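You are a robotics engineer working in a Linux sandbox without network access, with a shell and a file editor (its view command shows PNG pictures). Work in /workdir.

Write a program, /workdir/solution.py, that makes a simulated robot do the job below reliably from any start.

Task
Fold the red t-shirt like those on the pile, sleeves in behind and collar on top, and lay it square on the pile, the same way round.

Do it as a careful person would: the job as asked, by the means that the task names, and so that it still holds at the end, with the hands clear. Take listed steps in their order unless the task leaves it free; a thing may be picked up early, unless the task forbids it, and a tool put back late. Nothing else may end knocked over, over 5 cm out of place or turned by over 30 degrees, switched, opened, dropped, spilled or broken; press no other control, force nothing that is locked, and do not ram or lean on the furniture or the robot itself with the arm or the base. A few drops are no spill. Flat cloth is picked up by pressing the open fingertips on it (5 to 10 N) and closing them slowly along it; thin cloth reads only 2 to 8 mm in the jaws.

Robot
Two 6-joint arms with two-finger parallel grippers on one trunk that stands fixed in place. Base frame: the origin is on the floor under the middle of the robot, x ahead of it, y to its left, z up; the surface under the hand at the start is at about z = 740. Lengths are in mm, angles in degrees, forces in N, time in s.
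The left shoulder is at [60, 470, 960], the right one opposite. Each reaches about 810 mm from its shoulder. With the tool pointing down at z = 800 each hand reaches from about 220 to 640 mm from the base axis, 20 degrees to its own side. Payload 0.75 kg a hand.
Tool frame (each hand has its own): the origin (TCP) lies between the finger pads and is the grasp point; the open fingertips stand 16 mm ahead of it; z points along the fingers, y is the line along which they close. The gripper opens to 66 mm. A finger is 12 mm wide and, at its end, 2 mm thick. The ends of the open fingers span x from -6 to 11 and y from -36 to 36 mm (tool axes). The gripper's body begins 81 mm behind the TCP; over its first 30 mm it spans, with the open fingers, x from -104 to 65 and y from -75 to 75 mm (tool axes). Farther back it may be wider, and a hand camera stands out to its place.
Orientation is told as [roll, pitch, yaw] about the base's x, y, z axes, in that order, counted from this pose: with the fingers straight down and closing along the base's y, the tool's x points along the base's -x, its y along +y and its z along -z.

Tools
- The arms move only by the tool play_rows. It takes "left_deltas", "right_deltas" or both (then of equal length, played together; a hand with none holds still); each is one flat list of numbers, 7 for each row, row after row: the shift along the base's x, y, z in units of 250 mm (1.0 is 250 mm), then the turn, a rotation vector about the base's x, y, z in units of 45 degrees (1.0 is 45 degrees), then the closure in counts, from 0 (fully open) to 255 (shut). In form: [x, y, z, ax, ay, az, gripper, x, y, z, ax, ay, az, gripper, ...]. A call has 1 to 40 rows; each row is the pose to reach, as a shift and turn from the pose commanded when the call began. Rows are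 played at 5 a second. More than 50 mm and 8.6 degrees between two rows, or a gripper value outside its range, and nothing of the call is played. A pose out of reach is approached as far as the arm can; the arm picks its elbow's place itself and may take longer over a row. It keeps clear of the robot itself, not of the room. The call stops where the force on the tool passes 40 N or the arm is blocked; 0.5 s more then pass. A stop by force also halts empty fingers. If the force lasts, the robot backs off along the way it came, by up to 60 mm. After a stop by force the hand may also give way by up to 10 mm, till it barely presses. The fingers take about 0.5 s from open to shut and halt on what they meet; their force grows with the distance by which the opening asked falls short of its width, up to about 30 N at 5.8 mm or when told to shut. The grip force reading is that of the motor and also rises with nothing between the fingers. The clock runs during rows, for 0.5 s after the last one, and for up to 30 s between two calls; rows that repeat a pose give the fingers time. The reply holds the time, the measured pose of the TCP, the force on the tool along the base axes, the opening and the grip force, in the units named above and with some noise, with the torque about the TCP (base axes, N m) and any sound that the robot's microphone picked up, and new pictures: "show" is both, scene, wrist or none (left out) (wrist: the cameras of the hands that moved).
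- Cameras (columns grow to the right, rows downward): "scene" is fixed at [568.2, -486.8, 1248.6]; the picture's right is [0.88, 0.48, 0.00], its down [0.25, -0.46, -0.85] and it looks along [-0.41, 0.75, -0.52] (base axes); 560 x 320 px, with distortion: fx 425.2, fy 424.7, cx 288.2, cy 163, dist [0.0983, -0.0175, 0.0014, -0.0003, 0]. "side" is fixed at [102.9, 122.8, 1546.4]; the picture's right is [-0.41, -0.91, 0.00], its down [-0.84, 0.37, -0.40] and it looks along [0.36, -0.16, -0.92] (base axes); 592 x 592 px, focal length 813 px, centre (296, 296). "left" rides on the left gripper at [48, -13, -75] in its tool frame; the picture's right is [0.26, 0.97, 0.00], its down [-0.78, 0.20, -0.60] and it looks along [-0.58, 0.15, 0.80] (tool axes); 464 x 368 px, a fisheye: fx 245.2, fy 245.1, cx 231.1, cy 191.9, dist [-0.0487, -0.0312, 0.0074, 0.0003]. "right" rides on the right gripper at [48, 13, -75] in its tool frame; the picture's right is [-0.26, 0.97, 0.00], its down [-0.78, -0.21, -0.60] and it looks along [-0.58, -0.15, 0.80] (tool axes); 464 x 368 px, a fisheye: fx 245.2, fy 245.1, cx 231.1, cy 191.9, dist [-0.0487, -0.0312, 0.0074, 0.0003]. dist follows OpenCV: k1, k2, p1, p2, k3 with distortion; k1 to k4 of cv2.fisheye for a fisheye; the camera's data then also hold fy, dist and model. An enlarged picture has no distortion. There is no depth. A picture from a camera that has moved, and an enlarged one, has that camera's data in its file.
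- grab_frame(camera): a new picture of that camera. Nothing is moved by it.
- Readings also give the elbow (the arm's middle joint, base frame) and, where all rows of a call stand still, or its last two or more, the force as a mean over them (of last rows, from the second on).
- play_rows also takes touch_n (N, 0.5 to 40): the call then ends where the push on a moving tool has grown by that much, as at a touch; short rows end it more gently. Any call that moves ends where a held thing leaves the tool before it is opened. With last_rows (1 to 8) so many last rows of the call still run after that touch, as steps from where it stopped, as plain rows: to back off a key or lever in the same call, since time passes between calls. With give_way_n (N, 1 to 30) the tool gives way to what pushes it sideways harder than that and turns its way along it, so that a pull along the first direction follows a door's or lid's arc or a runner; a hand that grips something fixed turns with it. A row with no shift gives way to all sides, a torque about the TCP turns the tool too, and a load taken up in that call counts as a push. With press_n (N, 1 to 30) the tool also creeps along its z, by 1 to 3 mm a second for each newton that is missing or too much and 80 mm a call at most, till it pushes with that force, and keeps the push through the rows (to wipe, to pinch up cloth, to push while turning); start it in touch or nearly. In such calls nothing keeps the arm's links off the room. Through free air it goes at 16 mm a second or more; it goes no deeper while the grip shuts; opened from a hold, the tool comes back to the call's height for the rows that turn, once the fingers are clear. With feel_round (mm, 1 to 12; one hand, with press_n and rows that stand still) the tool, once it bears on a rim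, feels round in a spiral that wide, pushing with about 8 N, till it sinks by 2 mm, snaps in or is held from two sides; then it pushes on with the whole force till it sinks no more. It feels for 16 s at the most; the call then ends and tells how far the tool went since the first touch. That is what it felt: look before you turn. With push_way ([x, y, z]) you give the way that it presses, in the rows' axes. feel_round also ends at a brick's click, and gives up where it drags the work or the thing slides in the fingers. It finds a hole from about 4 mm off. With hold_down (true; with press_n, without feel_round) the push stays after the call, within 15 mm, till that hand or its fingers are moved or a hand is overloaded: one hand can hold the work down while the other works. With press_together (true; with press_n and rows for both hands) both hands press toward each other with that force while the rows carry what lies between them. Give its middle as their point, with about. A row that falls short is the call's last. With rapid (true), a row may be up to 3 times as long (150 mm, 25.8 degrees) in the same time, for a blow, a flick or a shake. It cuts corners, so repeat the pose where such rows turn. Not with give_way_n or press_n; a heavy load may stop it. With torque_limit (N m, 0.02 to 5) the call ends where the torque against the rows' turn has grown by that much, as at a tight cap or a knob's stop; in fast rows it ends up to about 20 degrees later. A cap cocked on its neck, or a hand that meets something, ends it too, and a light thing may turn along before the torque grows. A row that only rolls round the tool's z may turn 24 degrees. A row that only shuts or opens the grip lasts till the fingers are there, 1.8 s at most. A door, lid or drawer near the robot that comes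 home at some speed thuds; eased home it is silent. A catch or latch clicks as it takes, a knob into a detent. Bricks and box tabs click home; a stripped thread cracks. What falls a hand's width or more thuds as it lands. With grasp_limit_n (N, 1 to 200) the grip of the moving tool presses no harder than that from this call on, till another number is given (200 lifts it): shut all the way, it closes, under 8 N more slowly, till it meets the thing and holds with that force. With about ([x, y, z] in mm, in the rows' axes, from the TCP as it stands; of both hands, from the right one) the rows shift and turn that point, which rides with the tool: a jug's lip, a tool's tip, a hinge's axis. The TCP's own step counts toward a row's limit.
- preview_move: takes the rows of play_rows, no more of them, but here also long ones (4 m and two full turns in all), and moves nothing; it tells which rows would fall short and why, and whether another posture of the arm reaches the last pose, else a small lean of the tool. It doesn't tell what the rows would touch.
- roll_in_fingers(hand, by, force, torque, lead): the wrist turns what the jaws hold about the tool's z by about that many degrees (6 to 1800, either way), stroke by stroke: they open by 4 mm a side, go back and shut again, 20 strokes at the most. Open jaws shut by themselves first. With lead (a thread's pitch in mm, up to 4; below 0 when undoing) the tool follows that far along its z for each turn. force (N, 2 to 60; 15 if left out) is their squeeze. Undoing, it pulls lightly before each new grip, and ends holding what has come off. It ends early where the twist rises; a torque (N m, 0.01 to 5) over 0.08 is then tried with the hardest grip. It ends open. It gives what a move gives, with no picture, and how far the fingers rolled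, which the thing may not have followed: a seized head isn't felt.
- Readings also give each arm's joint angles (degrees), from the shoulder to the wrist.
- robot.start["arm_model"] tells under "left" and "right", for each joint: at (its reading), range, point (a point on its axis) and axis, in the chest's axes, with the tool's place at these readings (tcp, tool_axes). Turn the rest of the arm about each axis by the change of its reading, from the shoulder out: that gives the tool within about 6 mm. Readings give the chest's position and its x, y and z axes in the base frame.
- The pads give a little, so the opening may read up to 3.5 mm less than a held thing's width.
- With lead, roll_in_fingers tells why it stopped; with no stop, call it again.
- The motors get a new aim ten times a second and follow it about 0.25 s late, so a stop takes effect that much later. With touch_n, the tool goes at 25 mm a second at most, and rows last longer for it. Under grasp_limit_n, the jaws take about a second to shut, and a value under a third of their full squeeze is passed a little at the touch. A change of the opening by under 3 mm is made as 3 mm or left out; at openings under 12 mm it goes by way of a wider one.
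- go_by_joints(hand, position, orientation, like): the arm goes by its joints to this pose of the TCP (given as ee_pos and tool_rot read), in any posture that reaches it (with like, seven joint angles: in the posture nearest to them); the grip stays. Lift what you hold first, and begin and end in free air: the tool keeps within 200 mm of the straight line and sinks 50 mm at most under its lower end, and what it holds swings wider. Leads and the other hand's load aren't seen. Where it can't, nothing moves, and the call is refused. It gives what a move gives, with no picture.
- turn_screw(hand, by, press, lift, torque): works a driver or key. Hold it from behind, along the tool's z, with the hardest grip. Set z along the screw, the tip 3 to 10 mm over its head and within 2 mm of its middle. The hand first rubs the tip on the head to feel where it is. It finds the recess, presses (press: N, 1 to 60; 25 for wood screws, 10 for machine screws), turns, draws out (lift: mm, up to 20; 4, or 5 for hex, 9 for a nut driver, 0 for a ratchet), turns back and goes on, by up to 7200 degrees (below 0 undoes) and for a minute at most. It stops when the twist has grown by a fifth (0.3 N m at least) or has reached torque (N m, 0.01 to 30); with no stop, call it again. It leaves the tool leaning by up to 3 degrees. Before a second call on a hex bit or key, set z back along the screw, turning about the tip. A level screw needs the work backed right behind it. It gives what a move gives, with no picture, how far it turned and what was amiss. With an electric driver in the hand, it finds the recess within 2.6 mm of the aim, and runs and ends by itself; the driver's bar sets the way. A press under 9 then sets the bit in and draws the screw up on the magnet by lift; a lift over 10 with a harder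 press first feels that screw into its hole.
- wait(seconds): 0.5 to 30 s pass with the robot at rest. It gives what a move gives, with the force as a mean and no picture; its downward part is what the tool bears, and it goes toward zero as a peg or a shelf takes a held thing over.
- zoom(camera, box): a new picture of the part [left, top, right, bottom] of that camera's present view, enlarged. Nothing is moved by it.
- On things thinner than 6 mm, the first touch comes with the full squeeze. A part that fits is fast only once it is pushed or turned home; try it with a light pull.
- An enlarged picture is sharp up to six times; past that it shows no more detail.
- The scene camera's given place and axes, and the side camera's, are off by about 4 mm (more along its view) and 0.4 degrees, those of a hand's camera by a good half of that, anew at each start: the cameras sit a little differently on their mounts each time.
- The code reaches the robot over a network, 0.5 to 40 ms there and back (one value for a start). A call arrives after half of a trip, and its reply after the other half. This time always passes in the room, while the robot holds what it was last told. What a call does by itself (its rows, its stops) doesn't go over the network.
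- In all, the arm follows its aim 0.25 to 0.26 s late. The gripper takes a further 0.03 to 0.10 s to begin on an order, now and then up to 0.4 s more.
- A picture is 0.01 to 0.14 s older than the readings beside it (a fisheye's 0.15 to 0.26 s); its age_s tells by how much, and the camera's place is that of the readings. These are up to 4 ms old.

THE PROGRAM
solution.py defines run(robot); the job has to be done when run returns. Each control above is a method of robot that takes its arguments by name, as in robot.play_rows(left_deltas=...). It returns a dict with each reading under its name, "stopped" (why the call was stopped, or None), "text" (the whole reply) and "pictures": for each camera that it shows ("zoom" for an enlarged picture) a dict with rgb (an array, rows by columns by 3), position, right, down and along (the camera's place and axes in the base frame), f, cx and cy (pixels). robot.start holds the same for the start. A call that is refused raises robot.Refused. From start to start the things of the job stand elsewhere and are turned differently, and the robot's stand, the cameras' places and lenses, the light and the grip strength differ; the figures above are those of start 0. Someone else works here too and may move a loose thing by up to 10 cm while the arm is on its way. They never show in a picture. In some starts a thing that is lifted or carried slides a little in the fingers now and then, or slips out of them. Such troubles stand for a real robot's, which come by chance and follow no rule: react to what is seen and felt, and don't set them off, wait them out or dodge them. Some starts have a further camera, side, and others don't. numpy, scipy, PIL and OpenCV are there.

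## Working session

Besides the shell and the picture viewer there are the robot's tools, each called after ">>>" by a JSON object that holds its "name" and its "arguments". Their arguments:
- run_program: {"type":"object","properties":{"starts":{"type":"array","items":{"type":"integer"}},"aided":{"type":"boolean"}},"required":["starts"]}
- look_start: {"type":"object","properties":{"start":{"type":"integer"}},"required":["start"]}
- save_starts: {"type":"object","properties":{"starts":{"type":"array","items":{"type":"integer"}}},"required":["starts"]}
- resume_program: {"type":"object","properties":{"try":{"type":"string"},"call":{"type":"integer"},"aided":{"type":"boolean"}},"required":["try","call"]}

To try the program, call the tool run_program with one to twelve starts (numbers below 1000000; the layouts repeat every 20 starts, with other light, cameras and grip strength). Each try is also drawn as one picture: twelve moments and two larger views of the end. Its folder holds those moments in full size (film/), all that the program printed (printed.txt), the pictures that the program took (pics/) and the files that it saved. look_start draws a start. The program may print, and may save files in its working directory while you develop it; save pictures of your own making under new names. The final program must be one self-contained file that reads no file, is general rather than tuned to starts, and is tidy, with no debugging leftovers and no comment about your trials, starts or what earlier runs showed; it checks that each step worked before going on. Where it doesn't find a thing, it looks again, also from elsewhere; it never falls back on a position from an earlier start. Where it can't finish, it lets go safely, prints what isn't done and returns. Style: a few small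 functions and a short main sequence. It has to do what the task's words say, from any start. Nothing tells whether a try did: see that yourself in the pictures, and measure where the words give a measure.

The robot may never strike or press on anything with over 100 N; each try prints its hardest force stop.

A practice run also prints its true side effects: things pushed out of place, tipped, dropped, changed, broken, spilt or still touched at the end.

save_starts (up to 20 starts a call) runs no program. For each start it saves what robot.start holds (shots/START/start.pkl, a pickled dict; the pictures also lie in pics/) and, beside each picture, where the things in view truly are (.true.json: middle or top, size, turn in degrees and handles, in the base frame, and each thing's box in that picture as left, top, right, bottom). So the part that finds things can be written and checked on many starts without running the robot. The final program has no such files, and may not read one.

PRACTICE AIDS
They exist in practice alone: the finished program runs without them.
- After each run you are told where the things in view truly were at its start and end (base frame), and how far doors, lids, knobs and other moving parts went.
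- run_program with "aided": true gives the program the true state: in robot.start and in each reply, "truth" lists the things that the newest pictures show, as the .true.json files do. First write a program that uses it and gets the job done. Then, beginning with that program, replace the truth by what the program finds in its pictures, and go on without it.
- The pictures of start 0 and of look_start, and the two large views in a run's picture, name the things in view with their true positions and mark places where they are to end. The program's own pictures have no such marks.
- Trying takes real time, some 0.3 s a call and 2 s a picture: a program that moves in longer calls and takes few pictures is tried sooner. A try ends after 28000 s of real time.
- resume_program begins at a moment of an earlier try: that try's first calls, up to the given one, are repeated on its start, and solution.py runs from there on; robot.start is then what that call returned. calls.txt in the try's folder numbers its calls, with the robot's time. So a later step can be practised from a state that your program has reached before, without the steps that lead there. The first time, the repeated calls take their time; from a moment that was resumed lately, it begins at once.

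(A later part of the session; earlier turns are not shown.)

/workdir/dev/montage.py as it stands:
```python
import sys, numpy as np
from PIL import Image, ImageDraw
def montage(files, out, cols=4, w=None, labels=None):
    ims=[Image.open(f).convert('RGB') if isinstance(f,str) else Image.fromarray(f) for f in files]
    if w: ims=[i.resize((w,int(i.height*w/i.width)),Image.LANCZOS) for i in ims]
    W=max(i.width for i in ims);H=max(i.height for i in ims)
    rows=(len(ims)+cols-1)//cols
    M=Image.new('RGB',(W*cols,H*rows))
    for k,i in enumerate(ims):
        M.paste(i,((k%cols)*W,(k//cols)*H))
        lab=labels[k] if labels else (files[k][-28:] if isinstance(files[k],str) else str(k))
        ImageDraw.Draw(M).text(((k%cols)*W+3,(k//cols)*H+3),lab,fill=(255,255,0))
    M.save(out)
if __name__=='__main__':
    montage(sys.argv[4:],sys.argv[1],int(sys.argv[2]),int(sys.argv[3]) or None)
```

View /workdir/dev/m1.png

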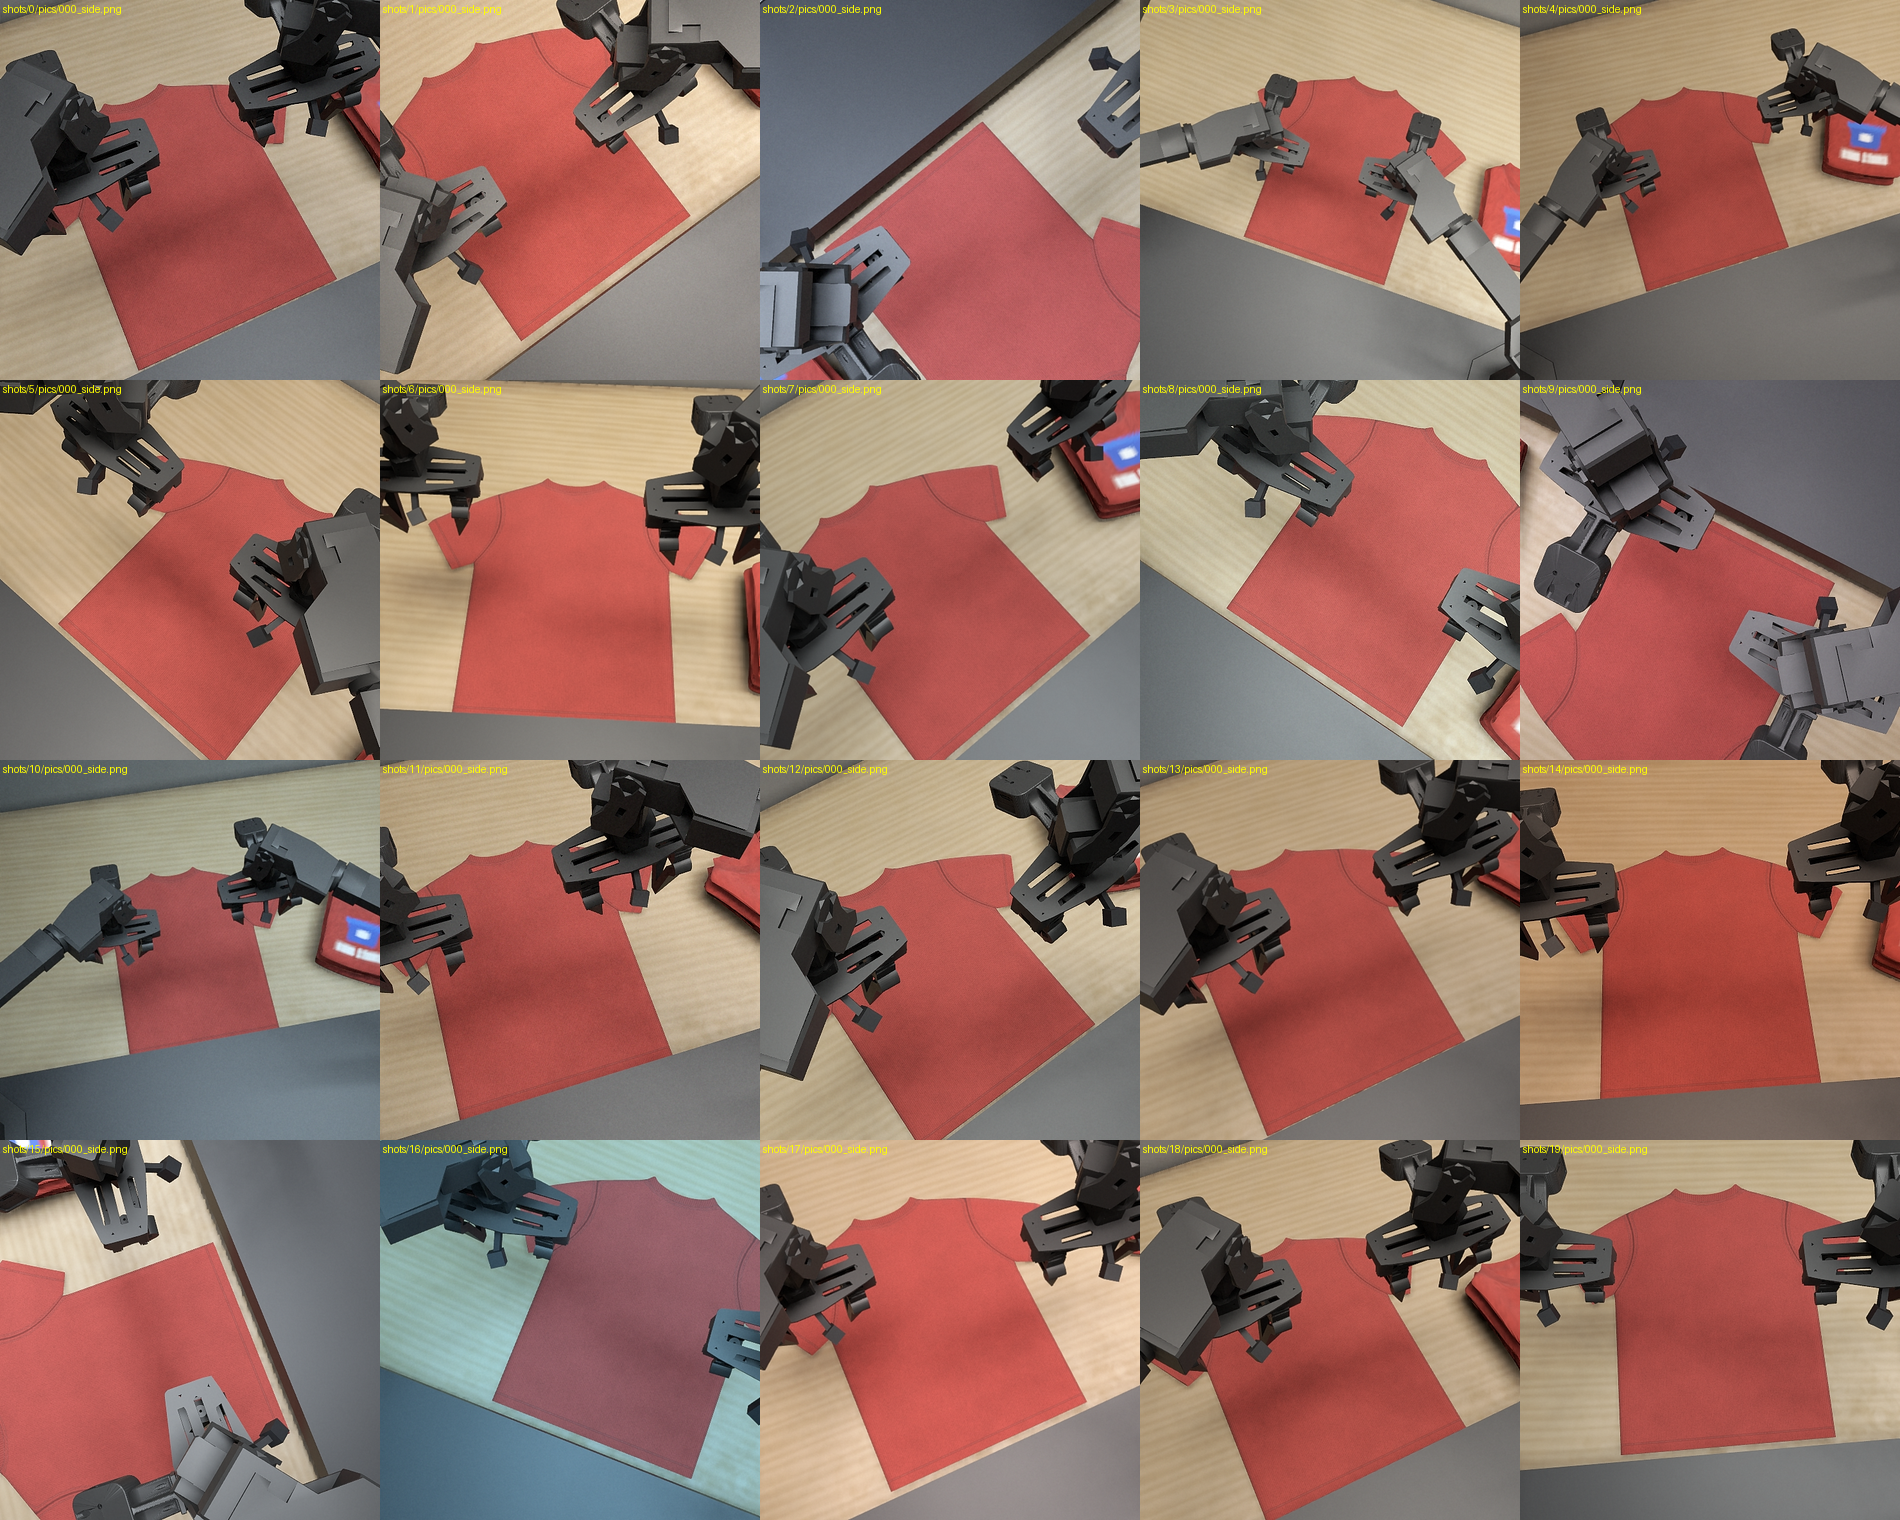

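View /workdir/dev/m2.png

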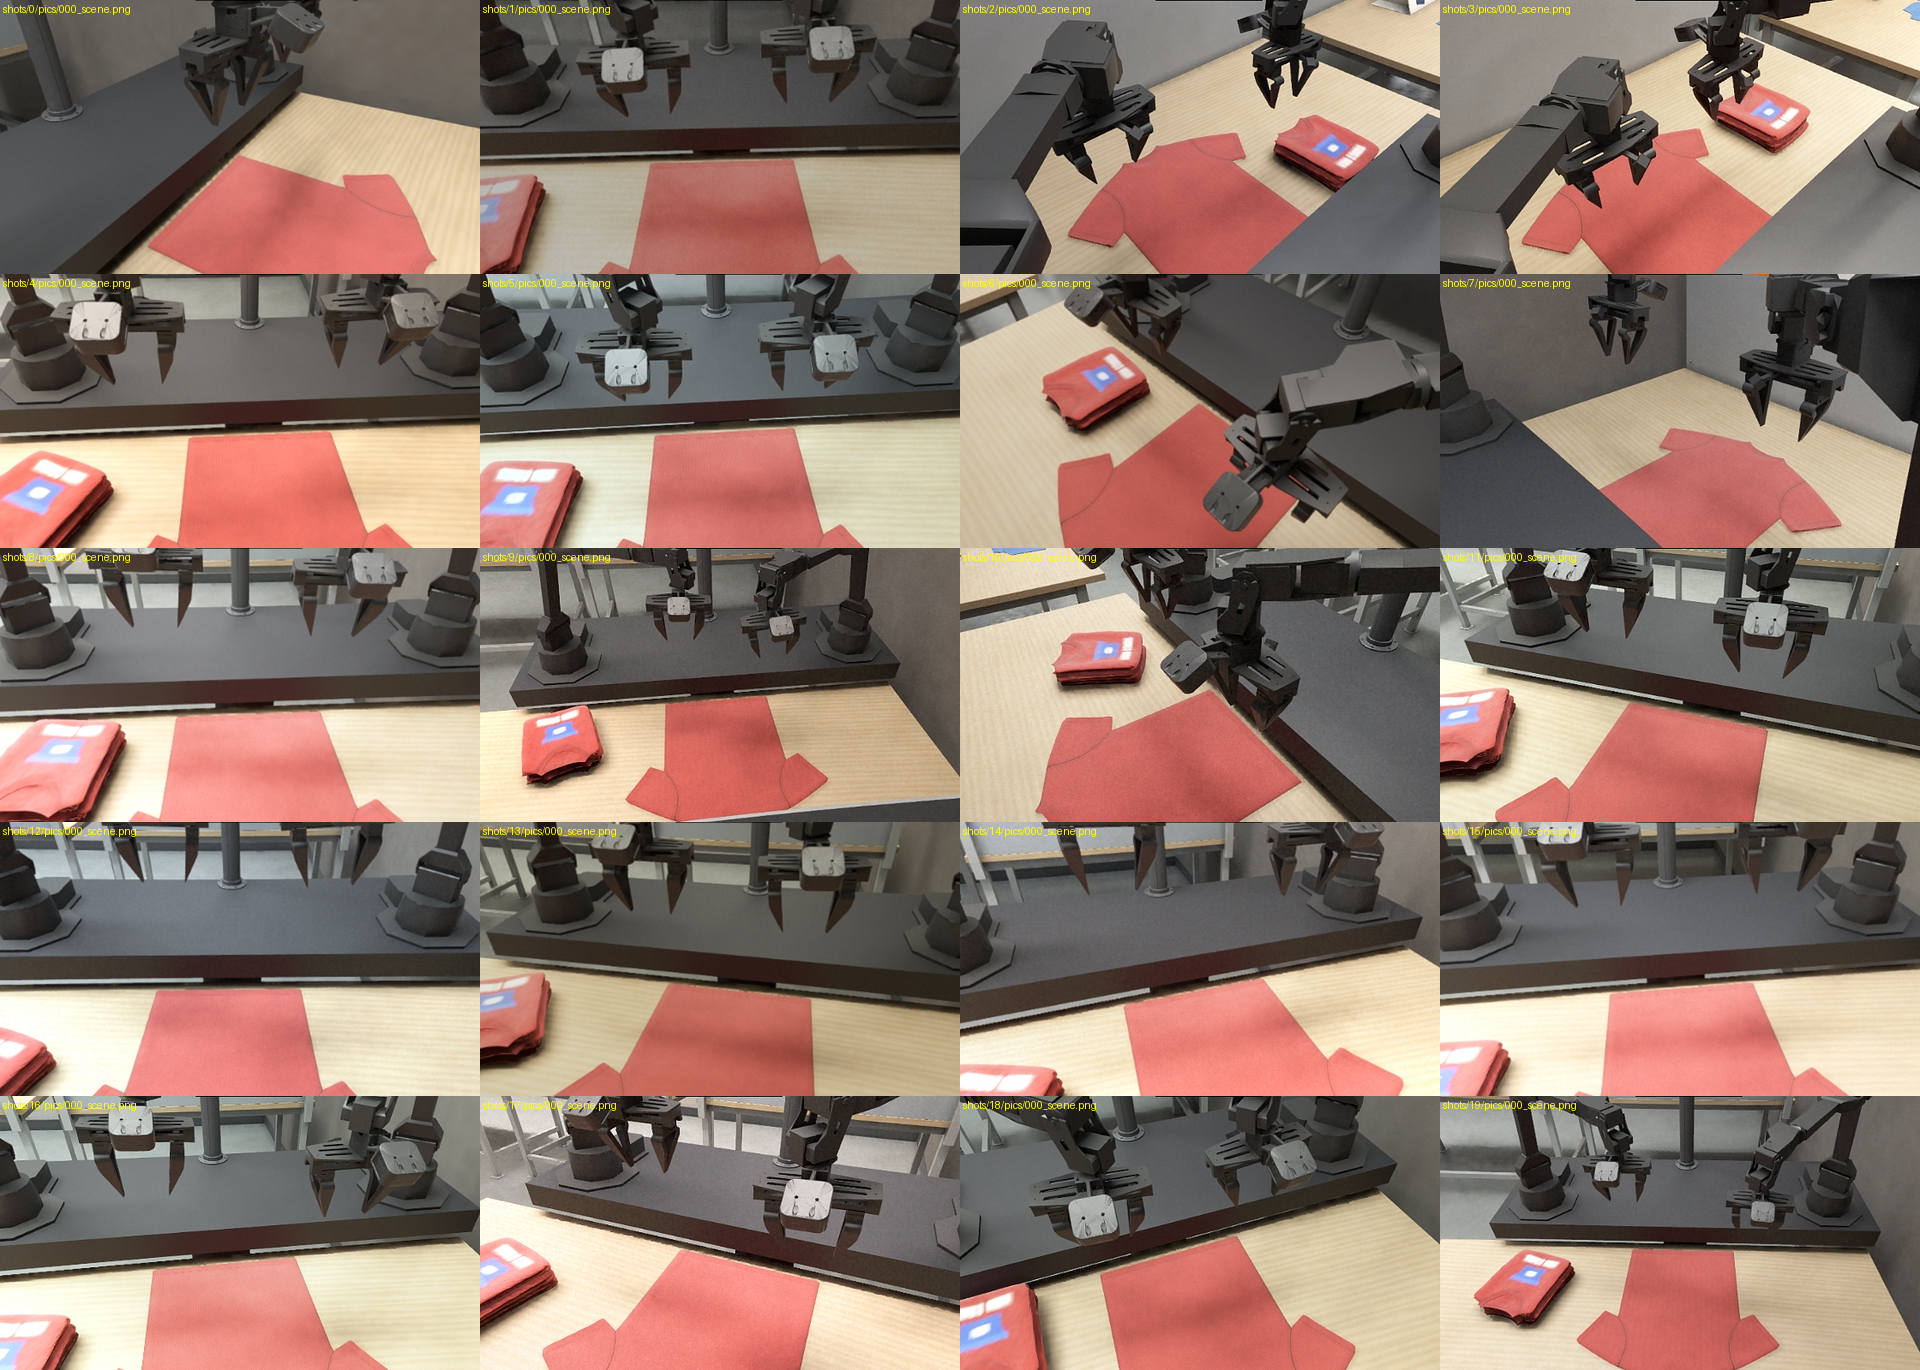

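View /workdir/dev/m3.png

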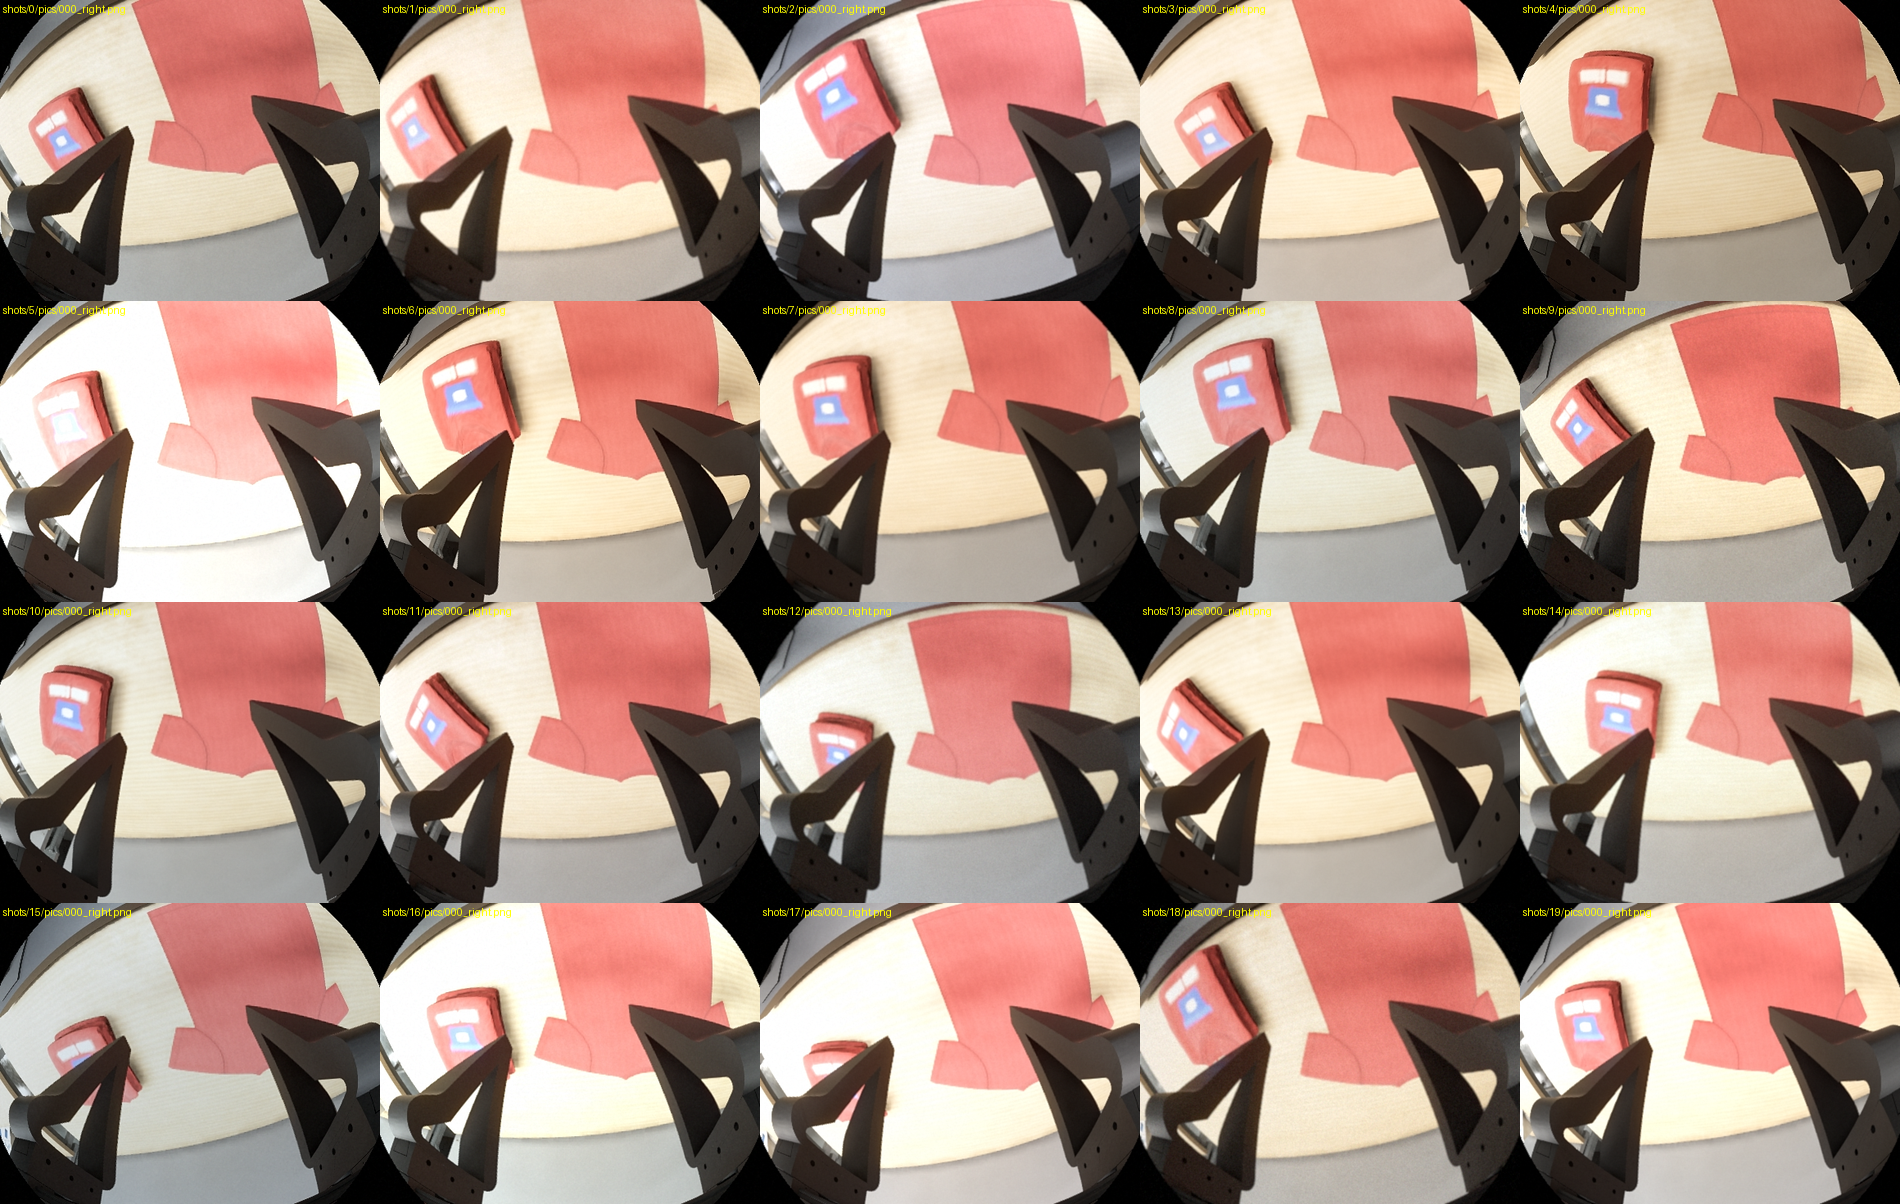

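```bash
cd /workdir; cat > dev/cam.py <<'E'
import numpy as np, cv2, pickle, json
from PIL import Image
def project(pic, P):
    P=np.asarray(P,float)
    R=np.array([pic['right'],pic['down'],pic['along']],float)
    c=(P-np.asarray(pic['position'],float))@R.T
    z=c[...,2]; model=pic.get('model'); fx=pic['f']; fy=pic.get('fy',fx)
    if model=='fisheye':
        r=np.hypot(c[...,0],c[...,1])+1e-9
        th=np.arctan2(r,z); k=pic['dist']; t2=th*th
        d=th*(1+t2*(k[0]+t2*(k[1]+t2*(k[2]+t2*k[3]))))
        x=c[...,0]/r*d; y=c[...,1]/r*d; ok=th<1.2
    else:
        zz=np.maximum(z,1e-3); x=c[...,0]/zz; y=c[...,1]/zz; r2=x*x+y*y; ok=(z>1)&(r2<1.5)
        if model=='radial':
            k1,k2,p1,p2,k3=pic['dist']; g=1+r2*(k1+r2*(k2+r2*k3))
            x,y=x*g+2*p1*x*y+p2*(r2+2*x*x), y*g+p1*(r2+2*y*y)+2*p2*x*y
    u=fx*x+pic['cx']; v=fy*y+pic['cy']
    return np.stack([np.where(ok,u,-1e4),np.where(ok,v,-1e4)],-1)
def topview(pic,z=742,x0=100,x1=750,y0=-620,y1=350,s=1.0):
    # row 0 = x1 (far), col 0 = y1 (left)
    xs=np.arange(x1,x0,-s); ys=np.arange(y1,y0,-s)
    X,Y=np.meshgrid(xs,ys,indexing='ij')
    uv=project(pic,np.stack([X,Y,np.full_like(X,z)],-1)).astype(np.float32)-0.5
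    return cv2.remap(np.ascontiguousarray(pic['rgb']),uv[...,0],uv[...,1],cv2.INTER_LINEAR)
def grid(im,x0=100,x1=750,y0=-620,y1=350,s=1.0,step=100):
    im=im.copy()
    for x in range(int(np.ceil(x0/step))*step,int(x1),step):
        r=int((x1-x)/s); cv2.line(im,(0,r),(im.shape[1],r),(0,255,255),1); cv2.putText(im,str(x),(2,r-2),0,0.4,(0,255,255))
    for y in range(int(np.ceil(y0/step))*step,int(y1),step):
        c=int((y1-y)/s); cv2.line(im,(c,0),(c,im.shape[0]),(0,255,255),1); cv2.putText(im,str(y),(c+2,12),0,0.4,(0,255,255))
    return im
def load(png):
    d=json.load(open(png[:-4]+'.json')); d['rgb']=np.array(Image.open(png).convert('RGB')); return d
def start(i): return pickle.load(open(f'/workdir/shots/{i}/start.pkl','rb'))
E
cd dev; python3 -c "
from cam import *; from montage import montage
ims=[];L=[]
for i,c in [(19,'scene'),(19,'side'),(19,'right'),(19,'left'),(9,'scene'),(4,'right')]:
    ims.append(grid(topview(start(i)['pictures'][c]))); L.append(f'{i} {c}')
montage(ims,'m1.png',2,None,L)
"
```

```text
(no output)
```

View /workdir/dev/m1.png

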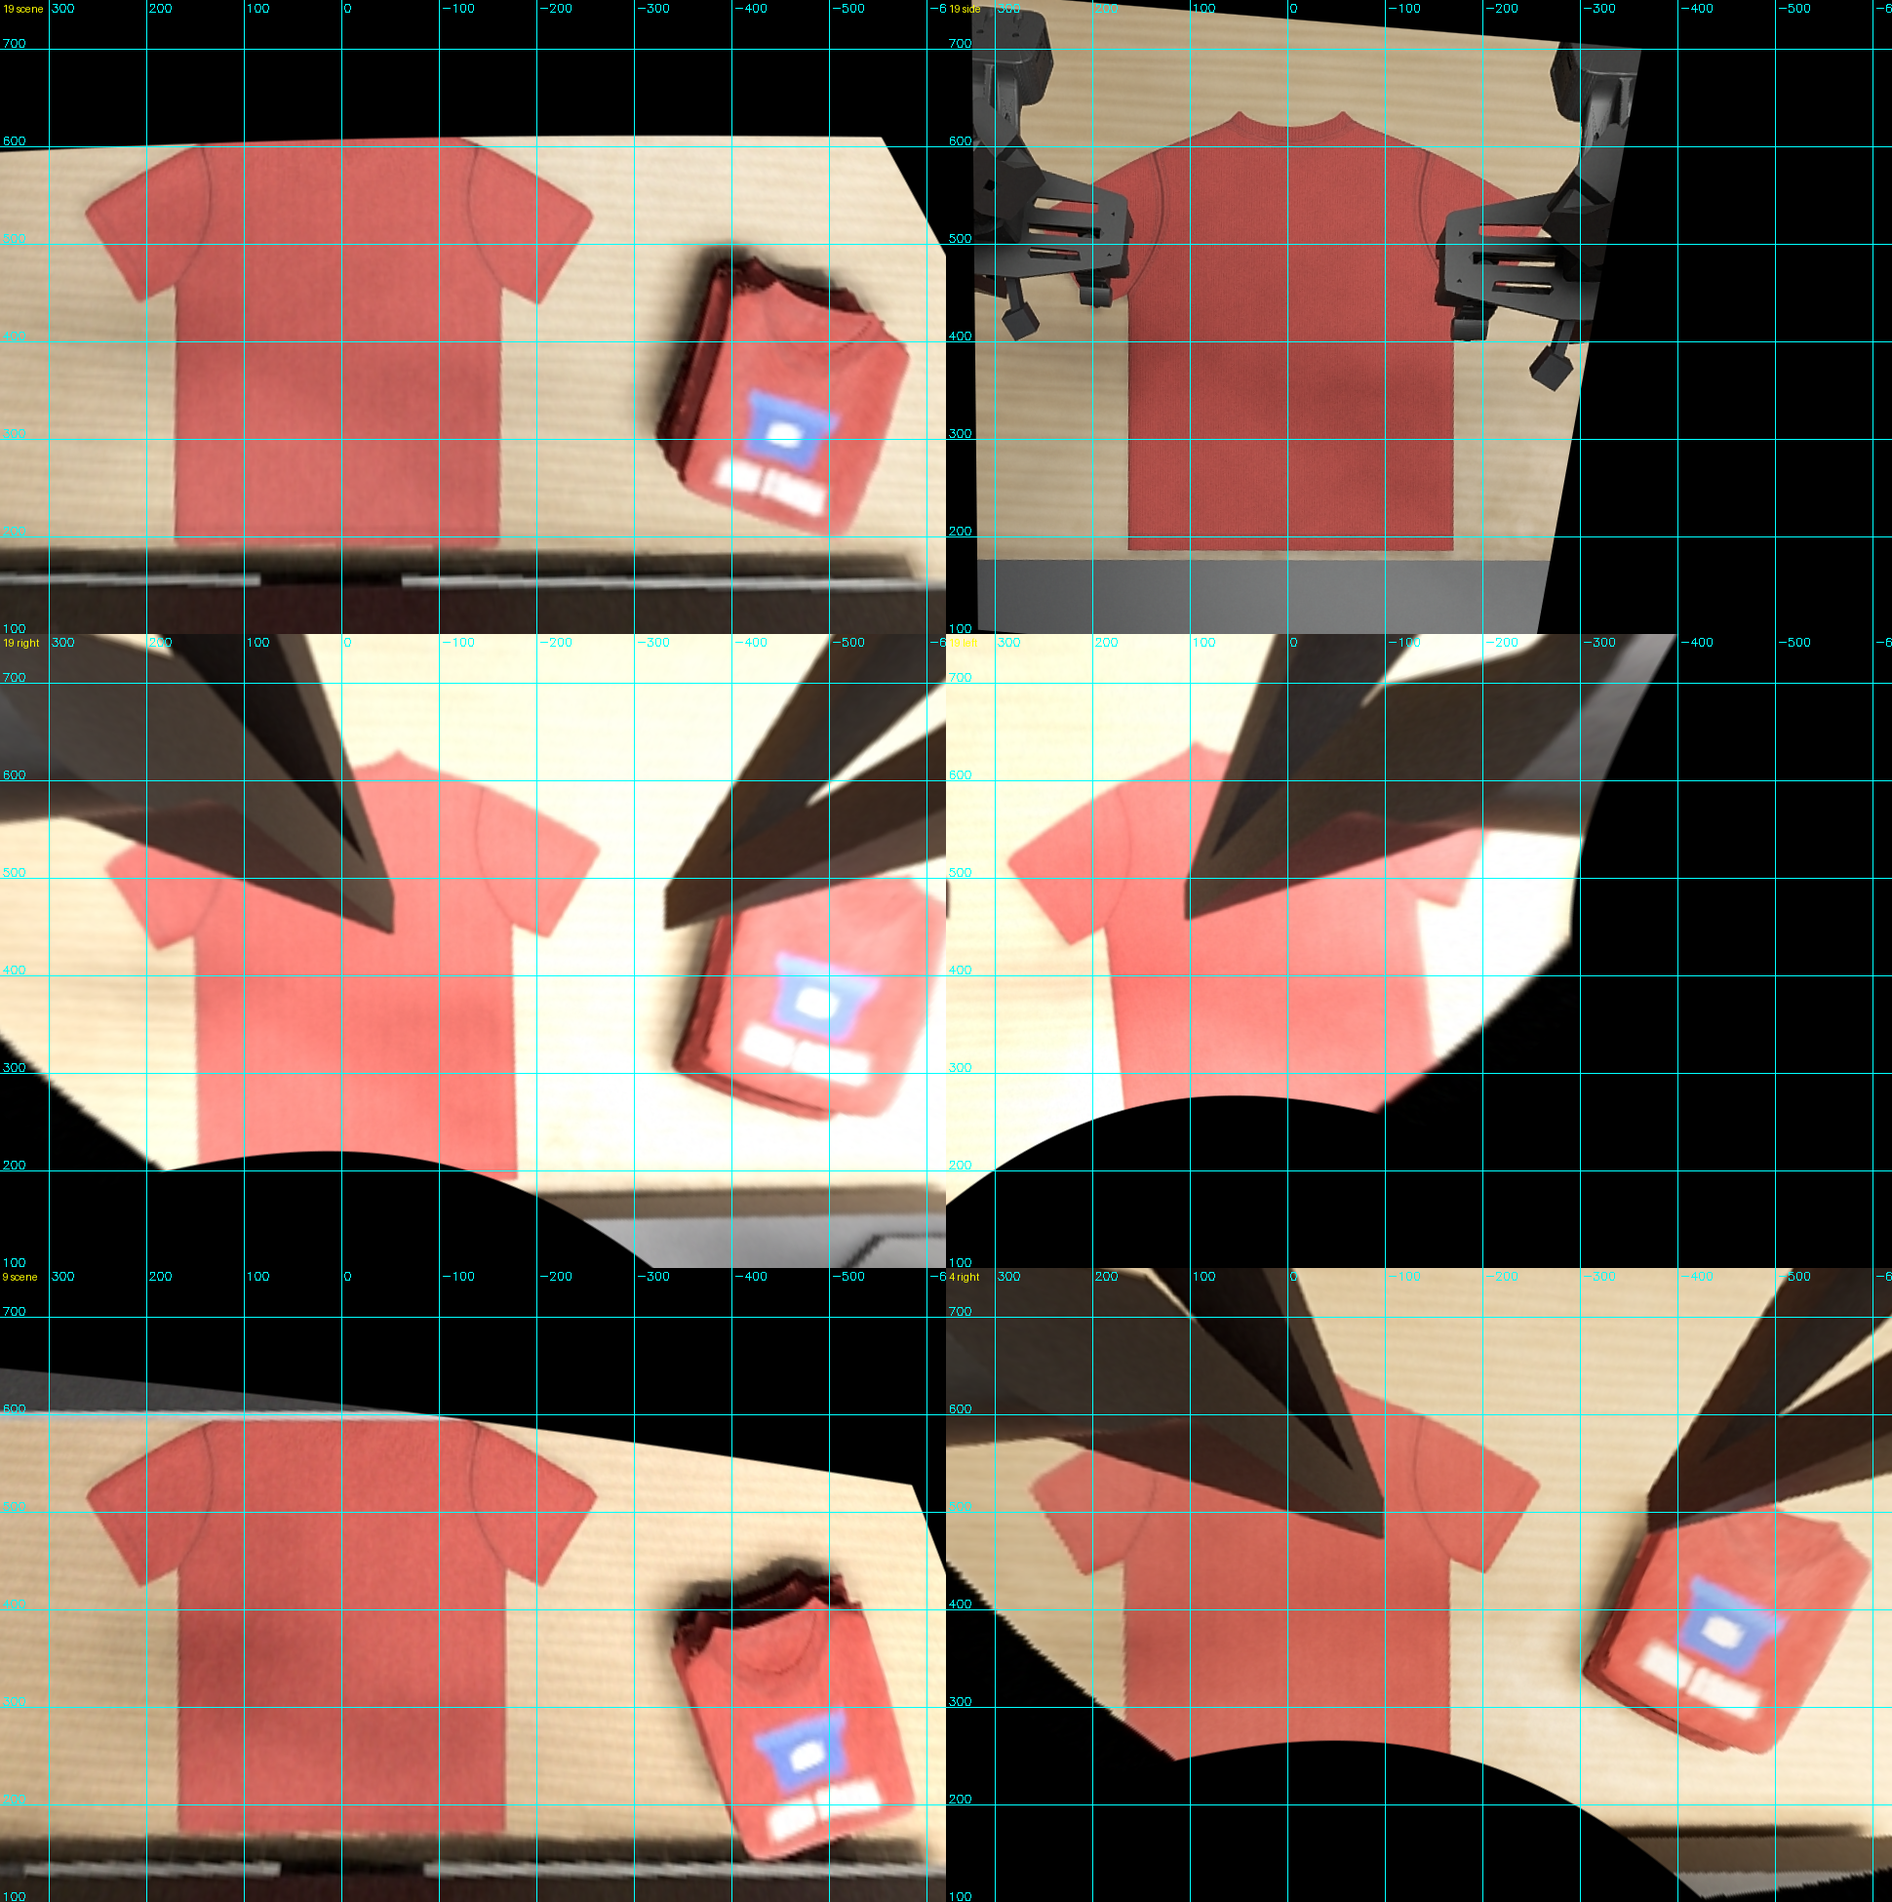

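```bash
cd /workdir; cat > dev/lib0.py <<'E'
import time, pickle
import numpy as np, cv2
from scipy.spatial.transform import Rotation as Rot, Slerp
np.set_printoptions(precision=1, suppress=True, linewidth=160)
DOWN=np.diag([-1.,1.,-1.])
def toolR(rpy): return Rot.from_euler('xyz',rpy,degrees=True)
class Bot:
    def __init__(s,robot):
        s.r=robot; s.last=robot.start; s.grip={h:(255 if robot.start[h+'_finger_gap']<20 else 0) for h in ('left','right')}; s.n=0
    def pos(s,h): return np.array(s.last[h+'_ee_pos'],float)
    def rot(s,h): return toolR(s.last[h+'_tool_rot'])
    def log(s,tag,hands=('left','right')):
        l=s.last
        for h in hands:
            print(f"{tag:10s} t={l['time_s']:.1f} {h[0]} p={l[h+'_ee_pos']} r={l[h+'_tool_rot']} F={l[h+'_wrist_force']} gap={l[h+'_finger_gap']} gf={l[h+'_finger_force']} stop={l['stopped']}")
    def rows(s,tag,**kw):
        s.last=s.r.play_rows(**kw); s.log(tag,[h for h in ('left','right') if h+'_deltas' in kw]); return s.last
    def path(s,tag,step=30,astep=7,hold=0,opts={},**paths):
        """paths: hand -> list of (pos, rot or None, grip or None), same length"""
        cur={h:(s.pos(h),s.rot(h),s.grip[h]) for h in paths}
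        out={h:[] for h in paths}; prev=dict(cur)
        for k in range(len(next(iter(paths.values())))):
            nxt={}; n=1
            for h in paths:
                p,r,g=(list(paths[h][k])+[None,None])[:3]
                p=prev[h][0] if p is None else np.array(p,float)
                r=prev[h][1] if r is None else (r if isinstance(r,Rot) else toolR(r))
                g=prev[h][2] if g is None else g
                nxt[h]=(p,r,g)
                n=max(n,int(np.ceil(np.linalg.norm(p-prev[h][0])/step)),int(np.ceil(np.degrees((r*prev[h][1].inv()).magnitude())/astep)))
            for h in paths:
                a,b=prev[h],nxt[h]; rv=(b[1]*a[1].inv()).as_rotvec()
                for i in range(1,n+1):
                    t=i/n; out[h].append((a[0]+(b[0]-a[0])*t,Rot.from_rotvec(rv*t)*a[1],a[2]+(b[2]-a[2])*t))
            prev=nxt
        for h in paths: out[h]+= [out[h][-1]]*hold
        base={h:cur[h] for h in paths}; N=len(next(iter(out.values())))
        for i in range(0,N,40):
            kw={}
            for h in paths:
                fl=[]
                for p,r,g in out[h][i:i+40]:
                    fl+=list((p-base[h][0])/250)+list(np.degrees((r*base[h][1].inv()).as_rotvec())/45)+[int(round(g))]
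                kw[h+'_deltas']=[float(v) for v in fl]; base[h]=out[h][min(i+39,N-1)]; s.grip[h]=int(round(base[h][2]))
            s.rows(tag,**kw,**opts)
            if s.last['stopped']: break
        return s.last
    def go(s,h,p=None,r=None,g=None,tag='go',**k): return s.path(tag,**{h:[(p,r,g)]},**k)
    def snap(s,*cams):
        return [s.r.grab_frame(camera=c)['pictures'][c] for c in cams]
E
cat > dev/e1.py <<'E'
def run(robot):
    b=Bot(robot); t0=time.time()
    b.path('out',left=[((330,330,1020),(0,0,0))],right=[((500,-205,860),(0,0,0))])
    print(b.last['text']); print(list(b.last.keys()))
    b.snap('right','scene')
    b.go('right',(500,-205,785),(0,0,0))
    b.snap('right')
    r=b.go('right',(500,-205,735),(0,0,0),step=5,opts=dict(touch_n=4),tag='touch'); print(r['text'])
    r=b.rows('press',right_deltas=[0,0,0,0,0,0,0]*5,press_n=7); print(r['text'])
    b.snap('right')
    fl=[]
    for g in np.linspace(0,255,13)[1:]: fl+=[0,0,0,0,0,0,int(g)]
    r=b.rows('close',right_deltas=fl,press_n=7); print(r['text']); b.grip['right']=255
    b.snap('right','scene')
    b.go('right',b.pos('right')+(0,10,50),step=15)
    b.snap('right','scene')
    b.go('right',b.pos('right')+(0,60,60),step=15)
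    b.snap('right','scene','side','left')
    print(b.last.get('truth'))
    print('real',time.time()-t0)
E
cat dev/lib0.py dev/e1.py > solution.py
```

```text
(no output)
```

>>> {"name": "run_program", "arguments": {"starts": [19], "aided": true}}

```text
start 19: the program ran to its end; ended at 16 s after 19 calls; force stops 0; side effects: give tee is still touched; picture: runs/002_start19/film.png
truly, at the start (base frame, mm): red t-shirt middle [421.0, 0.0, 742.0], its own corners (two of the hem, then the upper outer ends) [[189.0, -167.0, 742.0], [190.0, 166.0, 742.0], [536.0, 252.0, 743.0], [536.0, -253.0, 743.0]], the middle of its top edge [624.0, 0.0, 742.0], 100% lying open; folded red t-shirt middle [374.0, -435.0, 792.0], turned -108.0 degrees; folded red t-shirt middle [379.0, -434.0, 771.0], turned -107.0 degrees; folded red t-shirt middle [372.0, -437.0, 750.0], turned -110.0 degrees
truly, at the end (base frame, mm): red t-shirt middle [421.0, 6.0, 754.0], its own corners (two of the hem, then the upper outer ends) [[199.0, -170.0, 744.0], [190.0, 164.0, 742.0], [538.0, 250.0, 742.0], [515.0, -162.0, 845.0]], the middle of its top edge [621.0, -4.0, 742.0], 94% lying open; folded red t-shirt middle [379.0, -434.0, 771.0], turned -107.0 degrees; folded red t-shirt middle [374.0, -435.0, 792.0], turned -108.0 degrees; folded red t-shirt middle [372.0, -437.0, 750.0], turned -110.0 degrees
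ow: [69.9, 464.9, 1266.0]
right_ee_pos: [502.5, -203.8, 758.3]
right_tool_rot: [0.7, -1.2, 0.4]
right_wrist_force: [-6.2, -2.5, 8.7]
right_mean force: [-2.87, -1.49, 5.8]
right_ft_torque: [-0.26, 0.12, -0.09]
right_finger_gap: 65.9
right_finger_force: 0.0
right_joint angles: [31.1, 47.0, 0.0, 76.0, 0.0, 55.8, 30.6]
right_elbow: [283.1, -336.1, 1120.9]
right joints allow a turn about the tool's z of: [140.0, -200.0]
chest position: [0.1, 0.1, 959.9]
chest axes: [[1.0, 0.0, 0.0002], [0.0, 1.0, 0.0], [-0.0002, 0.0, 1.0]]
close      t=12.8 r p=[506.1, -203.2, 757.6] r=[1.1, -2.0, 0.2] F=[0.3, -1.5, 9.5] gap=2.7 gf=32.8 stop=None
time_s: 12.8
left_ee_pos: [333.5, 327.7, 1022.2]
left_tool_rot: [-0.2, -0.1, 0.0]
left_wrist_force: [1.3, -0.5, 0.0]
left_mean force: [0.02, -0.21, 0.27]
left_ft_torque: [0.03, 0.01, -0.01]
left_finger_gap: 65.9
left_finger_force: 0.0
left_joint angles: [27.4, -9.2, 0.0, 107.5, 0.1, 81.5, 27.4]
left_elbow: [69.9, 464.9, 1266.0]
right_ee_pos: [506.1, -203.2, 757.6]
right_tool_rot: [1.1, -2.0, 0.2]
right_wrist_force: [0.3, -1.5, 9.5]
right_mean force: [-2.84, -2.22, 8.11]
right_ft_torque: [-0.11, 0.14, 0.01]
right_finger_gap: 2.7
right_finger_force: 32.8
right_joint angles: [30.9, 47.1, 0.0, 75.9, 0.0, 54.8, 30.6]
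right_elbow: [283.1, -336.1, 1120.9]
right joints allow a turn about the tool's z of: [140.0, -200.0]
chest position: [0.0, 0.1, 959.9]
chest axes: [[1.0, 0.0, 0.0002], [0.0, 1.0, 0.0], [-0.0002, 0.0, 1.0]]
go         t=14.2 r p=[498.3, -198.3, 786.6] r=[-0.1, 0.2, 0.2] F=[0.5, 0.4, -1.7] gap=2.7 gf=32.9 stop=None
go         t=15.9 r p=[501.5, -136.5, 857.6] r=[0.6, -1.0, 0.3] F=[-4.8, -4.4, -0.3] gap=2.7 gf=32.7 stop=None
[{'name': 'red t-shirt', 'centre': [421.0, 6.0, 754.0], 'corners': [[586.0, -129.0, 778.0], [538.0, 250.0, 742.0], [190.0, 164.0, 742.0], [199.0, -170.0, 744.0]], 'top_z': 857.0, 'own_corners': [[199.0, -170.0, 744.0], [190.0, 164.0, 742.0], [538.0, 250.0, 742.0], [515.0, -162.0, 845.0]], 'lies_open': 0.94, 'neck': [621.0, -4.0, 742.0]}, {'name': 'folded red t-shirt', 'centre': [379.0, -434.0, 771.0], 'size': [189.0, 229.0, 21.0], 'yaw': -107.0, 'tilt': 0, 'foot_top_z': [758.0, 783.0]}, {'name': 'folded red t-shirt', 'centre': [374.0, -435.0, 792.0], 'size': [189.0, 229.0, 21.0], 'yaw': -108.0, 'tilt': 0, 'foot_top_z': [782.0, 802.0]}, {'name': 'folded red t-shirt', 'centre': [372.0, -437.0, 750.0], 'size': [189.0, 229.0, 21.0], 'yaw': -110.0, 'tilt': 0, 'foot_top_z': [738.0, 762.0]}]
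real 132.06701636314392
```

```bash
cd /workdir; ls -R runs/002_start19; cat runs/002_start19/calls.txt; head -80 runs/002_start19/printed.txt; cd runs/002_start19; python3 ../../dev/montage.py ../../dev/m1.png 4 464 pics/*.png
```

```text
runs/002_start19:
calls.txt
film
film.png
pics
printed.txt
solution.py

runs/002_start19/film:
00_0s.png
01_2s.png
02_2s.png
03_13s.png
04_13s.png
05_13s.png
06_13s.png
07_14s.png
08_14s.png
09_16s.png
10_16s.png
11_16s.png

runs/002_start19/pics:
000_left.json
000_left.png
000_right.json
000_right.png
000_scene.json
000_scene.png
000_side.json
000_side.png
002_right.json
002_right.png
003_scene.json
003_scene.png
005_right.json
005_right.png
008_right.json
008_right.png
011_right.json
011_right.png
012_scene.json
012_scene.png
014_right.json
014_right.png
015_scene.json
015_scene.png
017_right.json
017_right.png
018_scene.json
018_scene.png
019_side.json
019_side.png
020_left.json
020_left.png
1 2.4 s play_rows
2 2.4 s grab_frame
3 2.4 s grab_frame
4 3.5 s play_rows
5 3.5 s grab_frame
6 5.8 s play_rows
7 7.3 s play_rows
8 7.3 s grab_frame
9 12.8 s play_rows
10 12.8 s grab_frame
11 12.9 s grab_frame
12 14.2 s play_rows
13 14.2 s grab_frame
14 14.2 s grab_frame
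15 15.9 s play_rows
16 15.9 s grab_frame
17 15.9 s grab_frame
18 16.0 s grab_frame
19 16.0 s grab_frame
out        t=2.4 l p=[333.8, 327.5, 1022.6] r=[-0.2, -0.1, 0.0] F=[2.0, -0.9, 0.8] gap=65.9 gf=0.1 stop=None
out        t=2.4 r p=[496.9, -208.6, 860.9] r=[-0.2, 0.7, -0.3] F=[-4.0, -2.1, 0.7] gap=65.9 gf=0.0 stop=None
time_s: 2.4
left_ee_pos: [333.8, 327.5, 1022.6]
left_tool_rot: [-0.2, -0.1, 0.0]
left_wrist_force: [2.0, -0.9, 0.8]
left_ft_torque: [-0.03, -0.04, 0.05]
left_finger_gap: 65.9
left_finger_force: 0.1
left_joint angles: [27.5, -9.1, 0.0, 107.4, 0.1, 81.6, 27.4]
left_elbow: [69.9, 464.9, 1266.0]
right_ee_pos: [496.9, -208.6, 860.9]
right_tool_rot: [-0.2, 0.7, -0.3]
right_wrist_force: [-4.0, -2.1, 0.7]
right_ft_torque: [-0.02, 0.04, -0.07]
right_finger_gap: 65.9
right_finger_force: 0.0
right_joint angles: [30.8, 37.4, 0.0, 72.4, 0.2, 71.0, 31.0]
right_elbow: [257.1, -351.9, 1162.1]
left joints allow a turn about the tool's z of: [200.0, -140.0]
right joints allow a turn about the tool's z of: [140.0, -200.0]
chest position: [0.2, 0.1, 959.9]
chest axes: [[1.0, 0.0, 0.0], [0.0, 1.0, 0.0], [0.0, 0.0, 1.0]]
['stopped', 'text', 'time_s', 'left_ee_pos', 'left_tool_rot', 'left_wrist_force', 'left_ft_torque', 'left_finger_gap', 'left_finger_force', 'left_joint angles', 'left_elbow', 'right_ee_pos', 'right_tool_rot', 'right_wrist_force', 'right_ft_torque', 'right_finger_gap', 'right_finger_force', 'right_joint angles', 'right_elbow', "left joints allow a turn about the tool's z of", "right joints allow a turn about the tool's z of", 'chest position', 'chest axes', 'truth', 'pictures']
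go         t=3.5 r p=[504.5, -204.0, 789.5] r=[0.7, -0.7, 0.0] F=[0.4, -0.6, 1.1] gap=65.9 gf=0.1 stop=None
touch      t=5.8 r p=[501.5, -204.2, 758.6] r=[0.6, -1.0, 0.4] F=[1.7, 1.3, 3.2] gap=65.9 gf=0.1 stop=stopped in row 9 (right hand): the force on the tool changed by as much as was asked; the commanded pose now lies on the row's line, as far along as the tool got
time_s: 5.8
left_ee_pos: [333.5, 327.7, 1022.3]
left_tool_rot: [-0.2, -0.1, 0.0]
left_wrist_force: [-0.4, -0.3, -0.1]
left_ft_torque: [0.05, 0.0, 0.0]
left_finger_gap: 65.9
left_finger_force: 0.1
left_joint angles: [27.4, -9.2, 0.0, 107.5, 0.1, 81.5, 27.4]
left_elbow: [69.9, 464.9, 1266.0]
right_ee_pos: [501.5, -204.2, 758.6]
right_tool_rot: [0.6, -1.0, 0.4]
right_wrist_force: [1.7, 1.3, 3.2]
right_ft_torque: [-0.24, 0.04, -0.1]
right_finger_gap: 65.9
right_finger_force: 0.1
right_joint angles: [31.1, 46.9, 0.0, 76.1, 0.0, 55.9, 30.6]
right_elbow: [283.1, -336.1, 1120.9]
right joints allow a turn about the tool's z of: [140.0, -200.0]
chest position: [0.1, 0.1, 959.9]
chest axes: [[1.0, 0.0, 0.0001], [0.0, 1.0, 0.0], [-0.0001, 0.0, 1.0]]
stopped in row 9 (right hand): the force on the tool changed by as much as was asked; the commanded pose now lies on the row's line, as far along as the tool got
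press      t=7.3 r p=[502.5, -203.8, 758.3] r=[0.7, -1.2, 0.4] F=[-6.2, -2.5, 8.7] gap=65.9 gf=0.0 stop=None
time_s: 7.3
left_ee_pos: [333.5, 327.7, 1022.3]
left_tool_rot: [-0.2, -0.1, 0.0]
left_wrist_force: [1.0, -0.6, 0.6]
left_mean force: [0.29, -0.38, 0.13]
left_ft_torque: [0.02, 0.01, 0.03]
left_finger_gap: 65.9
left_finger_force: 0.1
left_joint angles: [27.4, -9.2, 0.0, 107.5, 0.1, 81.5, 27.4]
left_elbow: [69.9, 464.9, 1266.0]
right_ee_pos: [502.5, -203.8, 758.3]
right_tool_rot: [0.7, -1.2, 0.4]
right_wrist_force: [-6.2, -2.5, 8.7]
right_mean force: [-2.87, -1.49, 5.8]
right_ft_torque: [-0.26, 0.12, -0.09]
right_finger_gap: 65.9
right_finger_force: 0.0
right_joint angles: [31.1, 47.0, 0.0, 76.0, 0.0, 55.8, 30.6]
right_elbow: [283.1, -336.1, 1120.9]
right joints allow a turn about the tool's z of: [140.0, -200.0]
chest position: [0.1, 0.1, 959.9]
chest axes: [[1.0, 0.0, 0.0002], [0.0, 1.0, 0.0], [-0.0002, 0.0, 1.0]]
close      t=12.8 r p=[506.1, -203.2, 757.6] r=[1.1, -2.0, 0.2] F=[0.3, -1.5, 9.5] gap=2.7 gf=32.8 stop=None
time_s: 12.8
left_ee_pos: [333.5, 327.7, 1022.2]
left_tool_rot: [-0.2, -0.1, 0.0]
left_wrist_force: [1.3, -0.5, 0.0]
left_mean force: [0.02, -0.21, 0.27]
left_ft_torque: [0.03, 0.01, -0.01]
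left_finger_gap: 65.9
left_finger_force: 0.0
left_joint angles: [27.4, -9.2, 0.0, 107.5, 0.1, 81.5, 27.4]
```

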